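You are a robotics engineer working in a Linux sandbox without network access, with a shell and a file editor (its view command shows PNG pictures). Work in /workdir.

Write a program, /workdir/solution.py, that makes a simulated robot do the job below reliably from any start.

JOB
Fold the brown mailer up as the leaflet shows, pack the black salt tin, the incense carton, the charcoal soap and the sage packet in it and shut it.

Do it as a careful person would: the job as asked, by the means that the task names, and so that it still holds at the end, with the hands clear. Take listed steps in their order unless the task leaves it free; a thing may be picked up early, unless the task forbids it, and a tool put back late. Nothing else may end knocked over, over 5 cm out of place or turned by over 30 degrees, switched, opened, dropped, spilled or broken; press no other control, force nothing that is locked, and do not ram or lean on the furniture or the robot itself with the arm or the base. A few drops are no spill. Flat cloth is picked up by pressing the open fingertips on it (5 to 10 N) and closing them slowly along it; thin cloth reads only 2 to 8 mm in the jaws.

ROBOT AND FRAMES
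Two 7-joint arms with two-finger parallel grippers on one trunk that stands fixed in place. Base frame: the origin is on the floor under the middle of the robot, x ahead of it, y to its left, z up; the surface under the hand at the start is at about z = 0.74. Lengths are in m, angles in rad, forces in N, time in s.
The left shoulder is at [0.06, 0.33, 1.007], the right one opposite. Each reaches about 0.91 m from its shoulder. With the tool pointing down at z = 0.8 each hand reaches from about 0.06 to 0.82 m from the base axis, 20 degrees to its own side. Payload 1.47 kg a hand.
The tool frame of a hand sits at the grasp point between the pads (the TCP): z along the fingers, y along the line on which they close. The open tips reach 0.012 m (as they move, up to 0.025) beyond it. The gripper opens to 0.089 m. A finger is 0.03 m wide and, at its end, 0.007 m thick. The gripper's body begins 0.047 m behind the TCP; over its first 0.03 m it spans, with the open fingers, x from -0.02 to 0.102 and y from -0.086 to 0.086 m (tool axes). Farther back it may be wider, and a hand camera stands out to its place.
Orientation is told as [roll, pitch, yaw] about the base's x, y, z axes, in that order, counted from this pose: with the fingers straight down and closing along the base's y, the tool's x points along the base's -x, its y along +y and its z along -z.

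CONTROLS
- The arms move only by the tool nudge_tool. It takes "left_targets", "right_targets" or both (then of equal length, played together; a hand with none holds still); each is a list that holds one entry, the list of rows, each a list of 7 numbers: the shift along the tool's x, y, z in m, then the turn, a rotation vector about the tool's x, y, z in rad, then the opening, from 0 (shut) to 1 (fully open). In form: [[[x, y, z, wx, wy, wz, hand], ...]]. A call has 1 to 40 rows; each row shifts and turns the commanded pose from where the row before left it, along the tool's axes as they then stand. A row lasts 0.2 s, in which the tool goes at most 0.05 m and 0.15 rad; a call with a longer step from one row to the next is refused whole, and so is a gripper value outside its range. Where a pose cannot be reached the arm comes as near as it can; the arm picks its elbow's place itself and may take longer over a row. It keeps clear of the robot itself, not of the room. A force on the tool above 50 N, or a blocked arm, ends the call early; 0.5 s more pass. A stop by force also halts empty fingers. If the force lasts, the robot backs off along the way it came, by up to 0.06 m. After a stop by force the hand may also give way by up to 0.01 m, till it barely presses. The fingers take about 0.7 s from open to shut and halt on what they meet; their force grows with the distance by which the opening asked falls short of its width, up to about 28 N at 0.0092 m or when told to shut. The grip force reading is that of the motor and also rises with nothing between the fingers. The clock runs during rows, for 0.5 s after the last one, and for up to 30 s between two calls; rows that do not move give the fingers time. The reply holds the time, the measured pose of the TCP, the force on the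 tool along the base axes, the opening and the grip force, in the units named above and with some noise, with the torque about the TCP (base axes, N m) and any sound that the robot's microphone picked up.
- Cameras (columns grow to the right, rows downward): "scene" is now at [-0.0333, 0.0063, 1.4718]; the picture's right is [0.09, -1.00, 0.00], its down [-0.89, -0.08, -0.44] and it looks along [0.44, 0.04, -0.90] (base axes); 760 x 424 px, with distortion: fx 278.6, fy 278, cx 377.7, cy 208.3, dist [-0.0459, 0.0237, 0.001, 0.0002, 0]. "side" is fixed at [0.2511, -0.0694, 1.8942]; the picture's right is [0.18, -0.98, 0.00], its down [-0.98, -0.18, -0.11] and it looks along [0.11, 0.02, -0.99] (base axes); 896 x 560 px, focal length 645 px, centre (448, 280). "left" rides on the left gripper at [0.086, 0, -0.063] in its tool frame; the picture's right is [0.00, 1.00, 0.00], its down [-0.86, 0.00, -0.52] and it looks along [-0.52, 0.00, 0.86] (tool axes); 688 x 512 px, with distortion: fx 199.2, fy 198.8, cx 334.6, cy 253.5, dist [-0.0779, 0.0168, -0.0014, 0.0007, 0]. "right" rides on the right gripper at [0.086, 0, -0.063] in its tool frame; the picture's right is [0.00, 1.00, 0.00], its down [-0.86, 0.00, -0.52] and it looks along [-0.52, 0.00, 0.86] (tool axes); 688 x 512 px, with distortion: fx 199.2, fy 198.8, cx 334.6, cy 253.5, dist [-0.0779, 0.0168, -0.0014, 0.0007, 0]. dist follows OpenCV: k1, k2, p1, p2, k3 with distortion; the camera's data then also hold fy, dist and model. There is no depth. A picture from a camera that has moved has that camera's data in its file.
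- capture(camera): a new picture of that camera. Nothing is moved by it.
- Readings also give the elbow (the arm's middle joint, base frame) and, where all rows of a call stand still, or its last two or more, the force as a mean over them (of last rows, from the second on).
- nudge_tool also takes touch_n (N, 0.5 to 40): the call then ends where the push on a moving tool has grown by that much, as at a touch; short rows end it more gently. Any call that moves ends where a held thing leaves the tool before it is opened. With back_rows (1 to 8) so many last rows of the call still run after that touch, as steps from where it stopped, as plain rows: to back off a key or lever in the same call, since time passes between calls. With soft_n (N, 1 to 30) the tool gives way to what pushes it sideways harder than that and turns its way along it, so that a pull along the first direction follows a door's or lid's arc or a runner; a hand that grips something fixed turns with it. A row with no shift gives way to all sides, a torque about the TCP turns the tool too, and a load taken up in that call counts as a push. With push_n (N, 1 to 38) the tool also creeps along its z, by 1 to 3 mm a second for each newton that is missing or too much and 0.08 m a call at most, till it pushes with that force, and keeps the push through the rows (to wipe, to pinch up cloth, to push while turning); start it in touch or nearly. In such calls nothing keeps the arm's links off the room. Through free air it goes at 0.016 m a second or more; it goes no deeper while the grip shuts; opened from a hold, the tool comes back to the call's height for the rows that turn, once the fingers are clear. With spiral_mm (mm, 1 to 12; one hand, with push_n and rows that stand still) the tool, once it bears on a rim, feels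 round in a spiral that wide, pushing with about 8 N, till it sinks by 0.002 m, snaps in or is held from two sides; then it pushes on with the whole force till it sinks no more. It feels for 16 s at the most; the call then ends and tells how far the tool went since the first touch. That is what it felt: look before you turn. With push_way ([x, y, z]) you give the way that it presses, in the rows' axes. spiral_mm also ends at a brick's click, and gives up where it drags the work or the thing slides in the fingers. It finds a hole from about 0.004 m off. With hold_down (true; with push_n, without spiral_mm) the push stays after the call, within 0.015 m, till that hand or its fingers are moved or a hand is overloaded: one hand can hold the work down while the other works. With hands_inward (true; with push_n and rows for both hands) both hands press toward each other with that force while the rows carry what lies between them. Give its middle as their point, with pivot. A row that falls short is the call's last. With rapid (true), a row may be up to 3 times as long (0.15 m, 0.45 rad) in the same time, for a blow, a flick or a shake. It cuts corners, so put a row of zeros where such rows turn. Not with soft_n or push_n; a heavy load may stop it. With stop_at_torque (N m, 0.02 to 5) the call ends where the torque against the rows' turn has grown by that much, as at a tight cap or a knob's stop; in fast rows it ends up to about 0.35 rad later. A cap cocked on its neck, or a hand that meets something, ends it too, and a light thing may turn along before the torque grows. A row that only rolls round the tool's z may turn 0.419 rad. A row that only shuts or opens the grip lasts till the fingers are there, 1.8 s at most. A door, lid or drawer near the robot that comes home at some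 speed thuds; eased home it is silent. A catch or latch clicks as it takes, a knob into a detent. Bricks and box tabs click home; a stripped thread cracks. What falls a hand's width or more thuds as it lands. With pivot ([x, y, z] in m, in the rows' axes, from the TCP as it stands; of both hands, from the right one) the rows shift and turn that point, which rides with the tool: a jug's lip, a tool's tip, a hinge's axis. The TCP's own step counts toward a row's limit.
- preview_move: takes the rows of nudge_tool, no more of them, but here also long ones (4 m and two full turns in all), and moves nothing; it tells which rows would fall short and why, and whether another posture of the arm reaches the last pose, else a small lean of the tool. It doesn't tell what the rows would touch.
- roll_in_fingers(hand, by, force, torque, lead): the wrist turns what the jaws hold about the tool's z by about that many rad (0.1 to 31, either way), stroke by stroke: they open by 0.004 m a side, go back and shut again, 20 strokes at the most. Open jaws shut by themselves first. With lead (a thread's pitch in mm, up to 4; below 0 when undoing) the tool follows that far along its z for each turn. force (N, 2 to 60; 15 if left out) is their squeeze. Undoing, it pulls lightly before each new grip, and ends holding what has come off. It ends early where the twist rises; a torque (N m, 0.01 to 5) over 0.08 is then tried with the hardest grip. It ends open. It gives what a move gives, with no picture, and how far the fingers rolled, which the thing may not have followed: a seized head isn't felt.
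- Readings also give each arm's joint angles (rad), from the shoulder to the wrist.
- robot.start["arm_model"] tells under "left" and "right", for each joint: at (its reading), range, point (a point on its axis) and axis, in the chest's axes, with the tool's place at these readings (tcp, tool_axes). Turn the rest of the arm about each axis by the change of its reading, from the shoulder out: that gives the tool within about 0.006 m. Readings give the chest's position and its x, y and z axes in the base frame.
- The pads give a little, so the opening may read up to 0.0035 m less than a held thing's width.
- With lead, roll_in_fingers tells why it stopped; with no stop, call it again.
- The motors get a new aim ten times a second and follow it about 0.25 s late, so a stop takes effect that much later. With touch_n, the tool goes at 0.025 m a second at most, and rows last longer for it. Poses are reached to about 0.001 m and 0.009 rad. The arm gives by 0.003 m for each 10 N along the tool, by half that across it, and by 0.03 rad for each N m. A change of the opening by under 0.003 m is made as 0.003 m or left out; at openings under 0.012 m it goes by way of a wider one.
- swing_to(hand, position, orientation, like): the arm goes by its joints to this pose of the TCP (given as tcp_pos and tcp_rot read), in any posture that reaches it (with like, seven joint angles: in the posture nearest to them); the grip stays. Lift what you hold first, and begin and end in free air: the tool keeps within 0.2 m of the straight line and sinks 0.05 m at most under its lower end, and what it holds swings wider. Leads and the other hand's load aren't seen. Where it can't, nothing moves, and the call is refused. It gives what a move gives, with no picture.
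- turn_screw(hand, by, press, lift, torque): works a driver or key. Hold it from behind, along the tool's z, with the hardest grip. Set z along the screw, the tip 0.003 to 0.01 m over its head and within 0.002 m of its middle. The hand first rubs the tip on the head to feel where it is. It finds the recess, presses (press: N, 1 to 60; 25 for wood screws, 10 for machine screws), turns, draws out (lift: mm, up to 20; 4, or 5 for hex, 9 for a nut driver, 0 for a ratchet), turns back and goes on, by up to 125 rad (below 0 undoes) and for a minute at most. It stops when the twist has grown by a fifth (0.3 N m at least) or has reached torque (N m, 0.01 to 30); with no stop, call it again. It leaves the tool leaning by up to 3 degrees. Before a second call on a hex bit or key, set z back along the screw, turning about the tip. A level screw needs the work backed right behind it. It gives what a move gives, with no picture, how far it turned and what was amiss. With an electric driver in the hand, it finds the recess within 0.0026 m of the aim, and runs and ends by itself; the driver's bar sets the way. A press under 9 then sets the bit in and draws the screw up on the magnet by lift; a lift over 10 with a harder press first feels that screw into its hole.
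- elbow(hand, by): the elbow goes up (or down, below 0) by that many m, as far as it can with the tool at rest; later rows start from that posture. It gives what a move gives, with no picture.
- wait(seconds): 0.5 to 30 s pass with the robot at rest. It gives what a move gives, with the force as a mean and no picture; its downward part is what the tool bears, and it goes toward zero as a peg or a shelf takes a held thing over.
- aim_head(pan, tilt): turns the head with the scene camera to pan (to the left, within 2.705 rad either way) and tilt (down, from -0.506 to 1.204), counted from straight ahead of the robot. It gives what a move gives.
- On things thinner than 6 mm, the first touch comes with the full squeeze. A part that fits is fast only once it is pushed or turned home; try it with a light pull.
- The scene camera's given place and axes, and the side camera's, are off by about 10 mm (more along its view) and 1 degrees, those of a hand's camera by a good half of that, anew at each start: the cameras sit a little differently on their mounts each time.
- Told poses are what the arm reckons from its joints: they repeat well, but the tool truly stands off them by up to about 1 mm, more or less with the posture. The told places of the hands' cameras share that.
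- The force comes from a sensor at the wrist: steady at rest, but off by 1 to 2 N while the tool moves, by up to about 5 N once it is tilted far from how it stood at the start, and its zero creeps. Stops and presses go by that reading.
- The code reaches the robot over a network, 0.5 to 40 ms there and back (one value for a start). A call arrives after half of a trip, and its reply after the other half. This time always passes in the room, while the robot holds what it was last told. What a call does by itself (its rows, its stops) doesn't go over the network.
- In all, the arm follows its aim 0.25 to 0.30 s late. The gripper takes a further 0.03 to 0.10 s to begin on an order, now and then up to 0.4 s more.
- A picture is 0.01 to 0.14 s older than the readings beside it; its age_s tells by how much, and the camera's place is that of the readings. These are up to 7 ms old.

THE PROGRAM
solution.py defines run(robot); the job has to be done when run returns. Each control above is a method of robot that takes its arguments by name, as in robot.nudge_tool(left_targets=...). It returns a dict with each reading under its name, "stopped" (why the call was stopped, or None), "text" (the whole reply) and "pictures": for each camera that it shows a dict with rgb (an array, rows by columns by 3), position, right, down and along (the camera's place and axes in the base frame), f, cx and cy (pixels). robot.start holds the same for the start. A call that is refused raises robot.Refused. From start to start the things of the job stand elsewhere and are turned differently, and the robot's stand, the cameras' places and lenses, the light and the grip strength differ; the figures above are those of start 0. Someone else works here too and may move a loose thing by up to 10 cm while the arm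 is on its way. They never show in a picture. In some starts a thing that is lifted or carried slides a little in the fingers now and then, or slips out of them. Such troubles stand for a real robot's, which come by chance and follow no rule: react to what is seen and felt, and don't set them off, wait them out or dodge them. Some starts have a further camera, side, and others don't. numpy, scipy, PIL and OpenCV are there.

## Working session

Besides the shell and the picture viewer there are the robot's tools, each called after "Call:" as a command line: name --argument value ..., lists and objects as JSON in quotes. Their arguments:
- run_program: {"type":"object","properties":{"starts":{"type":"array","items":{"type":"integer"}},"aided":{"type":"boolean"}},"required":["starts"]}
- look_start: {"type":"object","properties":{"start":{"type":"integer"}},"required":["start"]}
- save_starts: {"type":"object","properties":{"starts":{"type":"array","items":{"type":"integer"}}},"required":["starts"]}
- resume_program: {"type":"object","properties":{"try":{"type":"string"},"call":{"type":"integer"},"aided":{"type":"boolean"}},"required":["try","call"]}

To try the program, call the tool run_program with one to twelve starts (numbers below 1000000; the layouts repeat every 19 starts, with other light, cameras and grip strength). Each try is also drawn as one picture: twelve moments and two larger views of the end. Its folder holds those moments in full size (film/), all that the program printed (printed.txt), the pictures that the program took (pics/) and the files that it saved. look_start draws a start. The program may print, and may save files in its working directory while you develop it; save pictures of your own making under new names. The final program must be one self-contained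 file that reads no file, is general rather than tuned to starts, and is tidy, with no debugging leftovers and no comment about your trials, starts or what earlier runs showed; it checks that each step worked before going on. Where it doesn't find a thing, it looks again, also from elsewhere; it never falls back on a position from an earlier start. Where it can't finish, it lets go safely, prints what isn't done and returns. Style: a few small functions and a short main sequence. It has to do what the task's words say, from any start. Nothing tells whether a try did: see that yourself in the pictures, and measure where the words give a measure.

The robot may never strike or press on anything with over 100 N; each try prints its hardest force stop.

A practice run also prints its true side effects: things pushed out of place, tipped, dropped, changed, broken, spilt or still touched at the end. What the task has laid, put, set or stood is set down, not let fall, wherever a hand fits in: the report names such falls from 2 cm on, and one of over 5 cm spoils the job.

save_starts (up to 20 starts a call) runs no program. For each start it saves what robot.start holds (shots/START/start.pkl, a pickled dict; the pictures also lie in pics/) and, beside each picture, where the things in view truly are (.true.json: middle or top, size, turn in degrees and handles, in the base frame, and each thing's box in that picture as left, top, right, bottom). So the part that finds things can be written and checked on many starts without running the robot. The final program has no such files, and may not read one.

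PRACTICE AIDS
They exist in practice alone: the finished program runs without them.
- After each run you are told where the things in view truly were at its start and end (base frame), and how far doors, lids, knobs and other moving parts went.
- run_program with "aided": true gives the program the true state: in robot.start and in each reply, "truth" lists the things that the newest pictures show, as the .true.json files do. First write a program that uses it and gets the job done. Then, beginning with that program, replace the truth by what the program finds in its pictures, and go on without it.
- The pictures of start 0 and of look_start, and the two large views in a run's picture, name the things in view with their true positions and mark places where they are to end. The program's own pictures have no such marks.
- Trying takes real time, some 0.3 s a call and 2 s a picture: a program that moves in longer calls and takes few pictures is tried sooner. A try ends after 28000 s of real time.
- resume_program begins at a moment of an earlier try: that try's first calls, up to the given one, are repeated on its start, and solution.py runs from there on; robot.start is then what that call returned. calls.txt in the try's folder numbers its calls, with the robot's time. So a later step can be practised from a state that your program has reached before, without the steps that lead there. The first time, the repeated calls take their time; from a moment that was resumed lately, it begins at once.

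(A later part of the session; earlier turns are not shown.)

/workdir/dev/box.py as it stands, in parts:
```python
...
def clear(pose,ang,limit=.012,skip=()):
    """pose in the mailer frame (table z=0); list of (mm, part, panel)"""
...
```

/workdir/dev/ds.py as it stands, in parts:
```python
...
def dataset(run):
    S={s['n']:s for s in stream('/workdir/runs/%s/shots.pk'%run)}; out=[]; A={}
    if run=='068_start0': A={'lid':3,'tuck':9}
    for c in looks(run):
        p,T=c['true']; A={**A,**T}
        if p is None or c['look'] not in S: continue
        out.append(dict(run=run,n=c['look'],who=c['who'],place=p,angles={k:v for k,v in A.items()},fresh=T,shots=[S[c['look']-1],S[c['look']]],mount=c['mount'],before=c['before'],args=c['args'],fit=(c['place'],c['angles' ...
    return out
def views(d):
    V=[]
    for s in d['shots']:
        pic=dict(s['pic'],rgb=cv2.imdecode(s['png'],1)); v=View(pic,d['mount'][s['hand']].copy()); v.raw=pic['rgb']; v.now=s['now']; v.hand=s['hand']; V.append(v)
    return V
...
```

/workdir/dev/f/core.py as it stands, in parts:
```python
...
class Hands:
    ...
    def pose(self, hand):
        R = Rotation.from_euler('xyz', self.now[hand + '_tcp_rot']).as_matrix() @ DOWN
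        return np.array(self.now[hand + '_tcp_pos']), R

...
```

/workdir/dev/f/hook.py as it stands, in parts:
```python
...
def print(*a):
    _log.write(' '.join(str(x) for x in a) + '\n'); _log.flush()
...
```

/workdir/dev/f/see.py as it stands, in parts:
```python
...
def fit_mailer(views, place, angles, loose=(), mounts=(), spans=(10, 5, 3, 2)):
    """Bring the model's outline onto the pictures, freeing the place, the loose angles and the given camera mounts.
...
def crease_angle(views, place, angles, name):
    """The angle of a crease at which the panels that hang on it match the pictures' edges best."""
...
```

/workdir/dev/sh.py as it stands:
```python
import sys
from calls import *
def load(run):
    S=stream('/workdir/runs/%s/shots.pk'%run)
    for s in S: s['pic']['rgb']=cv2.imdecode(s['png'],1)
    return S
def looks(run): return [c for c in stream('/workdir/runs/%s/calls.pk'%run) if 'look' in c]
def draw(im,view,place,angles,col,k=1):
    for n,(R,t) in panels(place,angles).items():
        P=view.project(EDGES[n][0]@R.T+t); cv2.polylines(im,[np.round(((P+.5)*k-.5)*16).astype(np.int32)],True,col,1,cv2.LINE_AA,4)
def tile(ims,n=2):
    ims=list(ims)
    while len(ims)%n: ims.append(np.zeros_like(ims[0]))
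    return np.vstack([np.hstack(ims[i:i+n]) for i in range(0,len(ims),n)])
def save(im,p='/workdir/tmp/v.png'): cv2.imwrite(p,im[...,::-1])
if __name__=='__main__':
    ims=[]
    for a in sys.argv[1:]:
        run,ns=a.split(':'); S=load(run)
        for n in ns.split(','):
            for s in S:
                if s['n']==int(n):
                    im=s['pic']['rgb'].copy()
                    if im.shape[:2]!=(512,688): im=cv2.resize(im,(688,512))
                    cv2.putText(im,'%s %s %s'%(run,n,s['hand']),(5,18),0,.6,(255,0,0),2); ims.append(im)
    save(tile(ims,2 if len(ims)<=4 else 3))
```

```bash
cd /workdir; cat > tmp/t31.py <<'E'
from ds import *
import box
g={}; exec(''.join(open('/workdir/dev/f/%s.py'%f).read() for f in 'core frame see'.split()),g); g['TABLE']=0.
M=g['Frame']((0,0,0)); s=1
for new in (0,1):
    for deg,ear in ((-40,-6),(-32,-6),(-24,-4),(-16,6),(-8,14),(0,22),(8,30)):
        r,a=np.interp(deg,(-40,0),(.05,.04)),np.radians(deg)
        P=M.pose((r*np.sin(a)-.063,.0898+r*np.cos(a),.011),30,(np.interp(deg,(30,70),(-8,0)),np.interp(deg,(-25,5,45),(-12,0,12)) if new else np.interp(deg,(0,45),(0,12))))
        print(new,deg,box.clear(P,{'fw':75,'bw':73,'lfe':ear,'lbe':82},.009))
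d=[d for d in dataset('074_start10') if d['n']==560][0]; V=views(d); A=dict(d['fit'][1]); before=d['before'][0]
a=crease_angle(V,before,A,'right wall'); print(a,d['angles']['right wall'],d['angles']['right rim'],d['angles']['right lining'])
for a in (a,30,35):
    A['right wall']=a; print(a,(fit_mailer(V,before,A,list(A))[1]-d['place'])*(1e3,1e3,1))
E
dev/py tmp/t31.py
```

```text
0 -40 knuck-/lfe=2 fing-/lfe=6 fing+/table=9
0 -32 fing-/lfe=0 knuck-/lfe=0 fing+/lfe=5 knuck+/lfe=7 fing+/table=9
0 -24 fing+/lfe=0 fing-/lfe=0 knuck-/lfe=0 knuck+/lfe=4 knuck-/fw=8 fing+/table=9
0 -16 fing-/lfe=0 knuck-/lfe=0 fing+/lfe=2 knuck+/lfe=3 knuck-/fw=5 fing+/table=9
0 -8 fing-/lfe=0 knuck-/lfe=0 fing+/lfe=3 knuck+/lfe=3 knuck-/fw=3 fing+/table=9
0 0 fing-/lfe=0 knuck-/lfe=0 fing+/lfe=4 knuck+/lfe=4 knuck-/fw=6 fing+/low=9 fing+/table=9 fing-/low=9
0 8 fing-/lfe=0 knuck-/lfe=0 fing+/lfe=6 knuck+/lfe=6 fing+/low=8 fing-/low=8 fing+/table=9
1 -40 knuck-/fw=0 knuck-/lfe=0 fing-/lfe=7 fing-/table=7 fing+/table=8
1 -32 knuck-/fw=0 knuck-/lfe=0 fing-/lfe=1 fing+/lfe=5 knuck+/lfe=5 fing-/table=7 fing+/table=8
1 -24 fing+/lfe=0 fing-/lfe=0 knuck+/lfe=0 knuck-/fw=0 knuck-/lfe=0 fing-/table=7 fing+/table=8
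1 -16 fing-/lfe=0 knuck-/fw=0 knuck-/lfe=0 fing+/lfe=1 knuck+/lfe=1 fing+/table=8 fing-/table=8
1 -8 fing-/lfe=0 knuck-/fw=0 knuck-/lfe=0 fing+/lfe=2 knuck+/lfe=2 fing+/table=9 fing-/table=9
1 0 fing-/lfe=0 knuck-/lfe=0 fing+/lfe=3 knuck+/lfe=3 knuck-/fw=5 fing-/low=8 fing+/low=9 fing+/table=9
1 8 fing-/lfe=0 knuck-/lfe=0 fing+/lfe=6 knuck+/lfe=6 fing+/low=8 fing-/low=8 fing+/table=9
33 29.8 7.0 17.9
33 [0.42  3.384 0.097]
30 [0.409 3.433 0.068]
35 [0.373 3.394 0.005]
```

```bash
cd /workdir; wc -l dev/f/*.py; cat dev/mkf.sh; cat dev/f/core.py
```

```text
    1 dev/f/cheat.py
  220 dev/f/core.py
   16 dev/f/e.py
  228 dev/f/fold.py
   43 dev/f/frame.py
  117 dev/f/hook.py
  100 dev/f/mailer.py
   40 dev/f/main.py
  146 dev/f/pack.py
  133 dev/f/room.py
  231 dev/f/see.py
  102 dev/f/shut.py
    1 dev/f/state.py
 1378 total
#!/bin/bash
cd /workdir/dev/f; cat core.py frame.py see.py room.py mailer.py pack.py fold.py shut.py main.py "$@" > /workdir/solution.py; python3 -m py_compile /workdir/solution.py && echo ok
import re
from contextlib import suppress
from functools import cached_property, partial
from itertools import permutations

import cv2
import numpy as np
from scipy.optimize import least_squares
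from scipy.spatial import cKDTree
from scipy.spatial.transform import Rotation

HANDS = ('left', 'right')
SIDE = {'left': 1, 'right': -1}
OTHER = {'left': 'right', 'right': 'left'}
OUT = {'left': -90, 'right': 90}    # yaw at which a hand's camera is on its outer side
DOWN = np.diag([-1., 1., -1.])      # tool axes with the fingers straight down
FULL = 0.0888                       # widest opening


class Stuck(Exception):
    """A step did not work."""


def vec(*v):
    return np.array(v, float)


def rot(axis, deg):
    return Rotation.from_euler(axis, deg, degrees=True).as_matrix()


def rotvec(R):
    return Rotation.from_matrix(R).as_rotvec()


def turned(v):
    return Rotation.from_rotvec(v).as_matrix()


def reach(gap):
    """How far the fingertips stand beyond the TCP at this opening."""
    return np.sqrt(.055 ** 2 - (gap / 2 - .0089) ** 2) - .0299


class Arm:
    """Kinematics of one arm, from the robot's own model."""

    def __init__(self, model, chest):
        self.at, self.range = np.array(model['at']), np.array(model['range'])
        self.points = np.array(model['point']) + chest
        self.axes = np.array(model['axis']) / np.linalg.norm(model['axis'], axis=1)[:, None]
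        self.tcp = np.array(model['tcp']) + chest
        self.R = Rotation.from_matrix(np.array(model['tool_axes']).T).as_matrix()
        self.out = vec(0, np.sign(self.points[0][1]), 0)
        self.wide = .33     # how far out to its side the elbow may go

    def forward(self, q):
        R, t, points, axes = np.eye(3), np.zeros(3), [], []
        for point, axis, Q in zip(self.points, self.axes, turned(self.axes * (q - self.at)[:, None])):
            points.append(R @ point + t)
            axes.append(R @ axis)
            t, R = t + R @ (point - Q @ point), R @ Q
        p, points, axes = R @ self.tcp + t, np.array(points), np.array(axes)
        return p, R @ self.R, np.vstack([np.cross(axes, p - points).T, axes.T]), points

    def bearing(self, point):
        return np.arctan2(point[1] - self.points[0][1], point[0] - self.points[0][0])

    def swept(self, start, end):
        """By how many degrees the hand turns if it goes from one spot to another with its wrist still."""
        return np.degrees(self.bearing(end) - self.bearing(start))

    def elbow(self, q):
        return self.forward(q)[3][3] @ self.out

    def follow(self, q, p, R, wide=np.inf, upright=False):
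        """The joint angles next to q for a pose, with the elbow upright or at most so far out; and the error left."""
        for _ in range(60):
            a, B, J, points = self.forward(q)
            over = max(0, points[3] @ self.out - wide)
            err = np.r_[p - a, .3 * rotvec(R @ B.T), -q[2] if upright else -over]
            if np.abs(err).max() < 1e-4:
                break
            elbow = np.eye(7)[2] if upright else np.cross(J[3:].T, points[3] - points) @ self.out * (np.arange(7) < 3) * (over > 0)
            J = np.vstack([J[:3], .3 * J[3:], elbow])
            step = J.T @ np.linalg.solve(J @ J.T + 2e-4 * np.eye(7), err)
            q = q + step * min(1, .4 / np.abs(step).max())
        return q, np.abs(err).max()

    def chain(self, q, poses, wide=np.inf):
        for p, R, _ in poses:
            q = self.follow(q, p, R, wide)[0]
            yield q

    def solve(self, p, R):
        """Joint angles for a pose, with the elbow up and not too far out; and how badly they do."""
        q = vec(self.bearing(p - R[:, 2] * .2) * self.axes[0][2], 0, 0, 2.2, 0, 1, 0)
        q[6] = rotvec(self.forward(q)[1].T @ R)[2] * np.sign(self.axes[6] @ self.R[:, 2])
        q, error = self.follow(self.follow(q, p, R, upright=True)[0], p, R, self.wide)
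        q[[4, 6]] = (q[[4, 6]] + np.pi) % (2 * np.pi) - np.pi
        margin = np.minimum(q - self.range[:, 0], self.range[:, 1] - q)
        return q, error + .1 * np.maximum(0, .2 - margin).sum()


class Hands:
    """Both hands, moved by absolute poses (position, axes, opening) in the base frame."""

    def __init__(self, robot):
        self.robot, self.now = robot, robot.start
        chest = np.array(robot.start['chest position'])
        self.arm = {h: Arm(robot.start['arm_model'][h], chest) for h in HANDS}
        self.aim = {h: self.pose(h) for h in HANDS}
        self.gap = {h: self.now[h + '_opening'] for h in HANDS}
        self.mount = {h: np.zeros(6) for h in HANDS}
        self.clicks, self.carrying = 0, None

    def view(self, hand):
        return View(self.robot.capture(camera=hand)['pictures'][hand], self.mount[hand])

    def pose(self, hand):
        R = Rotation.from_euler('xyz', self.now[hand + '_tcp_rot']).as_matrix() @ DOWN
        return np.array(self.now[hand + '_tcp_pos']), R

    def force(self, hand):
        return np.array(self.now[hand + '_force'])

    def holds(self, hand):
        return self.now[hand + '_gripper_force'] > 1.5 and self.now[hand + '_opening'] > self.gap[hand] + .0005

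    def steps(self, ways, step, turn):
        """Cut the hands' ways into steps short enough for a row, keeping the hands in time with each other."""
        last = [(*self.aim[h], self.gap[h]) for h in ways]
        for poses in zip(*ways.values()):
            legs = [(p, R, gap, q - p, rotvec(R.T @ Q), g - gap) for (p, R, gap), (q, Q, g) in zip(last, poses)]
            n = int(np.ceil(max(max(np.linalg.norm(leg[3]) / step, np.linalg.norm(leg[4]) / turn, .5) for leg in legs) - 1e-6))
            for t in np.arange(1, n + 1) / n:
                yield [(p + shift * t, R @ turned(spin * t), gap + wider * t) for p, R, gap, shift, spin, wider in legs]
            last = poses

    def note(self, reply, hands):
        """Take in the reply to a move; True if the jaws only lost touch with something that they did not carry."""
        self.now, stop = reply, reply['stopped'] or ''
        self.clicks += str(reply.get('heard')).count('click')
        if stop:
            self.aim.update({h: self.pose(h) for h in hands})
        if 'limit' in stop or 'blocked' in stop:
            raise Stuck(f'an arm met something ({stop})')
        return 'held thing' in stop and not self.carrying

    def go(self, ways, step=.04, turn=.13, **options):
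        """Lead one or both hands through lists of poses; True if the move was stopped early."""
        steps = list(self.steps(ways, step, turn))
        while steps:
            rows = {h: [] for h in ways}
            for poses in steps[:40]:
                for hand, (q, Q, gap) in zip(ways, poses):
                    p, R = self.aim[hand]
                    rows[hand].append(np.r_[R.T @ (q - p), rotvec(R.T @ Q), np.clip(gap / FULL, 0, 1)].tolist())
                    self.aim[hand], self.gap[hand] = (q, Q), gap
            if self.note(self.robot.nudge_tool(**{h + '_targets': [rows[h]] for h in ways}, **options), ways):
                row = re.search(r'in row (\d+)', self.now['text'])
                rest = steps[int(row[1]) - 1 if row else 0:] or steps[-1:]
                return self.go(dict(zip(ways, zip(*rest))), step, turn, **options)
            if 'push_n' in options:
                self.aim.update({h: self.pose(h) for h in ways})
            if self.now['stopped']:
                return True
            steps = steps[40:]
        return False

    def move(self, hand, way, **options):
        return self.go({hand: way}, **options)

    def here(self, hand, shift=(0, 0, 0), gap=None):
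        p, R = self.aim[hand]
        return p + shift, R, self.gap[hand] if gap is None else gap

    def travel(self, hand, way, **options):
        """A move through free air; by short swings where rows would let the elbow stray toward the wall."""
        arm, poses = self.arm[hand], [step[0] for step in self.steps({hand: way}, .04, .13)]
        joints = np.array(self.now[hand + '_joint angles'])
        wide = max(arm.wide, arm.elbow(joints) - .012)
        if max(map(arm.elbow, arm.chain(joints, poses))) > wide + .015:
            for pose, like in zip(poses, arm.chain(joints, poses, wide)):
                self.swing(hand, pose, like)
            way = way[-1:]
        return self.move(hand, way, **options)

    def swing(self, hand, pose, like=None):
        """Go by the joints to a pose in free air, in the elbow-up posture unless another is given."""
        p, R = self.aim[hand] = pose[:2]
        like = self.arm[hand].solve(p, R)[0] if like is None else like
        if self.note(self.robot.swing_to(hand=hand, position=p.tolist(), like=like.tolist(),
                                         orientation=Rotation.from_matrix(R @ DOWN).as_euler('xyz').tolist()), [hand]):
            self.swing(hand, pose, like)

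    def touch(self, hand, shift, force=3, step=.04):
        return self.move(hand, [self.here(hand, shift)], touch_n=force, step=step)

    def settle(self, hand, pose):
        """Go to a pose in free air and take up any difference between the robot's aim and ours."""
        self.move(hand, [pose])
        self.aim[hand] = self.pose(hand)
        self.move(hand, [pose])

    def rise(self, hand, to):
        """Straight up till the TCP is at this height."""
        for _ in range(3):
            lack = to - self.pose(hand)[0][2]
            if lack > .005:
                self.travel(hand, [self.here(hand, (0, 0, lack))])
                self.aim[hand] = self.pose(hand)

    def hold_down(self, hand, force=20):
        """Press on what lies just under the fingertips, without pushing it aside, and keep pressing."""
        self.touch(hand, (0, 0, -.03))
        down = dict(push_way=(self.aim[hand][1].T @ vec(0, 0, -1)).tolist(), hold_down=True)
        for share in (.5, 1, 1):
            ease = self.force(hand) * vec(1, 1, 0) * (2 if share == 1 and self.force(hand)[2] < .7 * force else 1) * .0005
            self.move(hand, [self.here(hand, ease)] * 5, push_n=force * share, **down)
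```

```bash
cd /workdir; cat dev/f/frame.py dev/f/fold.py dev/f/main.py
```

```text
class Frame:
    """Axes u, v, z at a place (x, y, yaw) on the table."""

    def __init__(self, place):
        self.place = np.array(place, float)

    @property
    def R(self):
        return rot('z', self.place[2])

    def point(self, u, v, z):
        return vec(*self.place[:2], TABLE) + self.R @ vec(u, v, z)

    def spot(self, at):
        return vec(*self.point(*at, 0)[:2], self.place[2])

    def pose(self, at, yaw=0, lean=(0, 0), gap=0., finger=0):
        """The pose that puts a fingertip (-1, 1, or 0 for between them) at a point; the wrist leans toward u, v."""
        R = self.R @ turned(np.radians([-lean[1], lean[0], 0])) @ rot('z', yaw) @ DOWN
        return self.point(*at) - R @ vec(0, finger * gap / 2, reach(gap)), R, gap

    def tip(self, pose, gap, finger=0):
        return self.R.T @ (pose[0] + pose[1] @ vec(0, finger * gap / 2, reach(gap)) - self.point(0, 0, 0))


class Crease:
    """A level crease of the mailer, worked by the outer finger of a hand that closes across it."""

    def __init__(self, frame, at, out, yaw):
        self.frame, self.at, self.out, self.yaw = frame, vec(*at), vec(*out), yaw
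        self.finger = np.sign(rot('z', yaw)[:2, 1] @ self.out)

    def place(self, d, z, lean=3, gap=FULL):
        return self.frame.pose((*(self.at + self.out * d), z), self.yaw, self.out * lean, gap, self.finger)

    def arc(self, r, deg, lean=3, gap=FULL, z=0.):
        return self.place(r * np.cos(np.radians(deg)), z + r * np.sin(np.radians(deg)), lean, gap)

    def tip(self, pose, gap=FULL):
        p = self.frame.tip(pose, gap, self.finger)
        return (p[:2] - self.at) @ self.out, p[2]


def hold(b, hand, M, u, v, lean=(0, 0), gap=0., over=.05, yaw=None):
    """Hold the mailer down on the table at a flat spot."""
    def at(z):
        return M.pose((u, v, z), OUT[hand] if yaw is None else yaw, lean, gap)

    b.move(hand, [at(over)])
    b.settle(hand, at(.025))
    b.move(hand, [at(.012)])
    b.hold_down(hand, 35)
    M.look()


def pry_once(b, hand, c, length, top, push, gap=.04):
    """Press a pad on the edge of a flat flap and lift it by friction; True if it held."""
    lean = np.degrees(.0042 / gap)
    b.move(hand, [c.place(length + .01, .04, lean, gap)])
    b.settle(hand, c.place(length + .01, .008, lean, gap))
    b.touch(hand, (0, 0, -.02))
    z = c.tip(b.pose(hand), gap)[1]
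    out, r, dz = c.frame.R @ np.r_[c.out, 0], length, 0
    for _ in range(8):
        b.move(hand, [c.place(r, z + dz, lean, gap)] * 3, step=.004)
        force, lifted = b.force(hand), c.tip(b.pose(hand), gap)[1] - z
        if abs(push - force @ out) < .15 * push and lifted < .0004:
            break
        r -= np.clip(push - force @ out, -5, 5) * .0007
        dz -= lifted if lifted > .0002 else -.0003 * max(0, force[2] - 1)
    for deg in np.linspace(0, top, int(top / 6) + 1)[1:]:
        b.move(hand, [c.arc(r, deg, lean, gap, z + dz)] * 3, step=.004)
        felt = b.force(hand) @ (out * np.cos(np.radians(deg)) + vec(0, 0, np.sin(np.radians(deg))))
        if felt < .25 * push:
            break
        r -= np.clip(push - felt, -2, 2) * .0007
    b.move(hand, [c.arc(r + .002, deg * .6, lean, gap, z + dz), c.arc(length + .012, deg / 3, lean, gap, z)], step=.005)
    return felt >= .25 * push


def pry(b, hand, c, length, top, push):
    if not any(pry_once(b, hand, c, length, top, push) for _ in range(4)):
        raise Stuck('a flap would not lift')


def sweep(c, table, first, last, z=.001):
    """Poses along a table of (angle, radius, lean) about a crease."""
    deg, r, lean = np.array(table).T
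    return [c.arc(np.interp(t, deg, r), t, np.interp(t, deg, lean), FULL, z) for t in np.linspace(first, last, int(abs(last - first) / 5) + 1)]


def front_wall(b, hand, M):
    """Pry the front wall up and fold it well past upright, as it springs back."""
    b.swing(hand, M.pose((-.11, 0, .09), -90, (0, 0), FULL))
    hold(b, OTHER[hand], M, .018, -.045, (20, 0))
    if M.angles['front'] < 15:
        pry(b, hand, Crease(M, (-.0563, -.03), (-1, 0), -90), .0632, 40, 11.5)
        M.look({'front': 15})
    c = Crease(M, (-.0563, .068), (-1, 0), -90)
    b.move(hand, [c.place(.08, .02, 12)])
    b.settle(hand, c.place(.075, .004, 12))
    table = [(0, .057, 12), (20, .054, 12), (45, .048, 12), (70, .045, 12), (160, .045, 12)]
    b.move(hand, sweep(c, table, 0, 0, .003), step=.005)
    b.move(hand, sweep(c, table, 0, 146, .003) + sweep(c, table, 146, 146, .003) * 15 + sweep(c, table, 146, 65, .003), step=.01)
    home(b, hand, M)


def back_wall(b, hand, M):
    """Pry the tuck flap up, get a finger under it and raise it with the lid and the back wall as one."""
    other, c = OTHER[hand], Crease(M, (.0563, 0), (1, 0), -90)
    b.rise(other, TABLE + .05)
    if M.angles['back'] < 15:
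        hold(b, other, M, .15, -.005, (-15, 0))
        b.move(hand, [M.pose((.27, .13, .08), -90, (0, 0), .04)])
        pry(b, hand, Crease(M, (.229, .025), (1, 0), -90), .056, 32, 11.5)
        M.angles['tuck'] = 9
        b.rise(other, TABLE + .05)
        b.move(other, [M.pose((.09, -.02, .04), 90, (0, 0), .05), M.pose((.02, -.12, .04), 90, (0, -8), .05)])
    else:
        b.move(hand, [M.pose((.24, .26, .08), -90, (0, 0), FULL), M.pose((.26, .12, .03), -90, (6, 0), FULL)], touch_n=10)
    hold(b, other, M, 0, -.19, (0, -8), .05, over=.04)
    b.move(hand, [c.place(.24, .03, 6)])
    b.settle(hand, c.place(.24, .002, 6))
    table = [(0, .2245, 6), (10, .2237, 8), (30, .222, 15), (45, .2205, 22), (60, .216, 24), (80, .203, 15), (110, .199, 5), (180, .199, 5)]
    b.move(hand, sweep(c, table, 0, 0), step=.005)
    b.move(hand, sweep(c, table, 0, 149) + sweep(c, table, 149, 149) * 25 + sweep(c, table, 149, 72), step=.02)
    home(b, hand, M, over=.28)
    M.angles['lid'] = 3


def back_ear(b, hand, M):
    """Reach in from the side, under the lid's wing, and draw the ear round with the far finger."""
    s = SIDE[hand]
    way = [M.pose((u, s * v, z), OUT[hand], (back, s * out), .025, s) for u, v, z, back, out in (
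        (.07, .2, .1, -12, 35), (.086, .175, .045, -12, 35), (.086, .135, .021, -12, 35), (.056, .135, .021, -12, 35), (.04, .13, .02, -12, 32),
        (.028, .118, .019, -10, 20), (.022, .102, .017, -10, 8), (.021, .088, .016, -10, 0), (.023, .077, .016, -10, -3), (.0305, .069, .016, -10, -3))]
    b.move(hand, way[:1])
    b.settle(hand, way[1])
    b.move(hand, way[2:] + way[-1:] * 12 + way[-2:-6:-1], step=.008)
    b.move(hand, [M.pose((.02, s * .15, .03), OUT[hand], (-10, s * 20), .025, s), M.pose((0, s * .18, .1), OUT[hand], (-5, s * 10), .025, s)])
    home(b, hand, M)


def front_ear(b, hand, M):
    """Push the ear round with shut fingers, low down so that the wall isn't tipped over."""
    s = SIDE[hand]

    def at(deg, z=.011):
        r, a = np.interp(deg, (-40, 0), (.05, .04)), np.radians(deg)
        return M.pose((r * np.sin(a) - .063, s * (.0898 + r * np.cos(a)), z), s * 30,
                      (np.interp(deg, (30, 70), (-8, 0)), s * np.interp(deg, (-25, 5, 45), (-12, 0, 12))))

    b.swing(hand, at(-40, .18))
    b.settle(hand, at(-40, .07))
    b.move(hand, [at(t) for t in [*range(-40, 121, 8), *[121] * 12, *range(115, 30, -8)]], step=.012)
    home(b, hand, M)


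def side_up(b, hand, M):
    """Raise a side wall, with the other hand on the mailer's floor."""
    s, other = SIDE[hand], OTHER[hand]

    def at(d, z):
        return M.pose((-.025, s * (.0932 + d), z), 180, (np.interp(d, (0, .1), (-8, 0)), s * np.interp(d, (.06, .12), (12, 22))))

    home(b, other, M, -s * 40, over=.17)
    b.move(other, [M.pose((-.01, -s * .05, .17))])
    hold(b, other, M, -.003, -s * .03, over=.1, yaw=0)
    b.swing(hand, M.pose((-.02, s * .26, .17), 180, (0, 0), .04))
    if M.angles[hand + ' wall'] < 15:
        pry(b, hand, Crease(M, (-.012, s * .1564), (0, s), 180), .0693, 55, 6)
    b.move(hand, [b.here(hand, (0, 0, .015)), at(.16, .04)])
    b.settle(hand, at(.145, .004))
    way = [at(d, z) for d, z in ((.131, .004), (.122, .013), (.113, .024), (.1, .04), (.08, .06), (.055, .08), (.03, .092), (.005, .098), (-.02, .097))]
    b.move(hand, way + way[-1:] * 10, step=.008, touch_n=12)
    b.move(hand, [at(d, z) for d, z in ((.005, .098), (.05, .085), (.12, .06), (.13, .16))], step=.01)
    home(b, hand, M)
    home(b, other, M, over=.17)
    M.angles.update({hand + ' rim': 8, hand + ' lining': 17})


def hold_ears(b, hand, M, push=11):
    """Draw the front and back walls upright by the slanted ends of the ears on this side, and keep them so."""
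    def at(deg, dz, v=.091):
        a = np.radians(deg)
        return M.pose((0, SIDE[hand] * v, .0665 * np.cos(a) + dz), OUT[hand], (-2, 0), 2 * (.0503 - .0665 * np.sin(a)))

    b.move(hand, [at(18, .1, .07), at(18, .03, .07), at(18, .02)])
    b.settle(hand, at(18, .014))
    if not b.touch(hand, (0, 0, -.025), 3):
        raise Stuck(f'the {hand} ears are not in place')
    dz = b.pose(hand)[0][2] - at(18, 0)[0][2]
    for deg in (18, 18, 22, 26, 30, 34, 38, 41):
        dz -= np.clip(push - b.force(hand)[2], -5, 6) * .0004
        b.move(hand, [at(deg, dz)] * 3)
    b.move(hand, [b.here(hand)] * 6, push_n=14, hold_down=True)
    M.look({'front': 90.5, 'back': 90, 'lid': 0, hand + ' wall': 35})


def by_wall(M, hand, d, z, gap=0., lean=0, yaw=0):
    """The pose with the inner fingertip this far outside a side wall's crease."""
    s = SIDE[hand]
    return M.pose((-.008, s * (.0932 + d), z), s * yaw, (0, s * lean), gap, -s)


def roll_in(b, hand, M):
    """Roll a side wall's lining over the ears and down into the box."""
    at = partial(by_wall, M, hand)
    b.swing(hand, at(.135, .18, yaw=40))
    b.settle(hand, at(.135, .06, yaw=40))
    b.move(hand, [at(.08, .075, yaw=30), at(.04, .081, yaw=15), at(.012, .079)], step=.01)
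    # Shut fingers crease the narrow rim; then one finger backs the wall while the other bends the lining down.
    b.move(hand, [at(.003, .079), at(-.004, .078), at(-.011, .073), at(-.017, .063)], step=.002)
    b.move(hand, [at(-.017, .073, gap) for gap in np.linspace(0, .036, 10)], step=.004)
    b.move(hand, [at(-.019, .057, .036, 8, 8), *(at(-.018, .056, gap, 8, 8) for gap in (.031, .026, .021, .021)), at(-.016, .049, .019, 4, 4)], step=.002)
    b.move(hand, [at(-.016, .049, .019, 4, 4), at(-.024, .043, .028), at(-.028, .022, .032), at(-.028, .008, .032)], step=.004)
    b.move(hand, [at(.0015 - gap, .02 - .35 * gap, gap) for gap in np.arange(.0285, .014, -.0035)])


def lock(b, hand, M):
    """Tap the lining outward till its tabs stand over their slots, then press on the wall; they click home."""
    at, b.clicks = partial(by_wall, M, hand), 0
    for first in (.0102, .0105, .01, .0108):
        b.move(hand, [at(-.0034 - gap / 2, .015, gap) for ask in np.arange(first, .007, -.0005) for gap in [ask + .0035] * 2 + [ask] * 5])
        b.move(hand, [at(-.0034 - gap / 2, .015, gap) for gap in (.018, .018, .03, .03)])
        b.rise(hand, TABLE + .11)
        b.settle(hand, at(-.004, .08))
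        b.hold_down(hand, 20)
        if b.clicks:
            M.angles.update({f'{hand} {part}': 90 for part in ('wall', 'rim', 'lining', 'front ear', 'back ear')}, back=89)
            return
        b.move(hand, [at(-.004, .08)] + [at(-.02, .08, .034)] * 3)
        b.move(hand, [at(-.02, .015, .034)], step=.01, touch_n=10)
        b.move(hand, [at(-.0034 - gap / 2, .015, gap) for gap in (.026, .02, .014)])
    raise Stuck(f'the {hand} wall did not lock')


def fold(b, hand, M, step, name, rest, least):
    """Repeat a step till a crease is seen to stay folded far enough."""
    M.angles.setdefault(name, 0)
    for _ in range(3):
        step(b, hand, M)
        if M.measure(name, rest) >= least:
            return
    raise Stuck(f'the "{name}" crease does not stay folded')


def fold_up(b, M):
    """Front and back walls up, their ears in, and the side walls rolled over the ears and locked."""
    for hand in HANDS:
        home(b, hand, M)
    fold(b, 'left', M, front_wall, 'front', 77, 65)
    fold(b, 'left', M, back_wall, 'back', 75, 65)
    for hand in HANDS:
        if hand == 'right':
            home(b, hand, M)
            hold(b, 'left', M, 0, .19, (0, 8), .05, over=.04)
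        fold(b, hand, M, back_ear, hand + ' back ear', 82, 68)
        fold(b, hand, M, front_ear, hand + ' front ear', 82, 68)
    home(b, 'left', M)
    for hand in HANDS:
        fold(b, hand, M, side_up, hand + ' wall', 47, 30)
    hold_ears(b, 'right', M)
    for hand in HANDS:
        roll_in(b, hand, M)
        lock(b, hand, M)
        home(b, OTHER[hand], M, over=.17)
        M.look()
    home(b, 'right', M, over=.17)


def get_ready(b):
    """Find the mailer, the room round it and the things; slide the mailer to where it can be folded."""
    views = survey(b)
    M = Mailer(b, calibrate(b, views))
    room = Room(views, M.place)
    for hand in HANDS:
        b.arm[hand].wide = DESK[1] / 2 + SIDE[hand] * room.desk[1] - .155
    for good in room.goods:
        good.place = room.find(good, views) or room.seek(good, survey(b, .05))
    make_room(b, M, room)
    M.place = calibrate(b, survey(b))
    return M, room


def let_go(b, hand):
    """Set down what the hand carries, open it a little and lift it clear."""
    if b.carrying == hand:
        b.touch(hand, (0, 0, -.1), 4)
        b.carrying = None
    b.move(hand, [b.here(hand, gap=min(FULL, b.now[hand + '_opening'] + .008))] * 3)
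    b.touch(hand, (0, 0, .1), 10)


def run(robot):
    b, left_to_do = Hands(robot), ['fold the mailer', *(f'pack the {good.name}' for good in goods()), 'shut the mailer']
    try:
        M, room = get_ready(b)
        fold_up(b, M)
        left_to_do.pop(0)
        for good in room.goods:
            pack(b, M, room, good)
            left_to_do.pop(0)
        shut(b, M)
    except (Stuck, robot.Refused) as why:
        for hand in HANDS:
            with suppress(Stuck, robot.Refused):
                let_go(b, hand)
        print(f'Stopped: {why}. Not done: {", ".join(left_to_do)}.')
```

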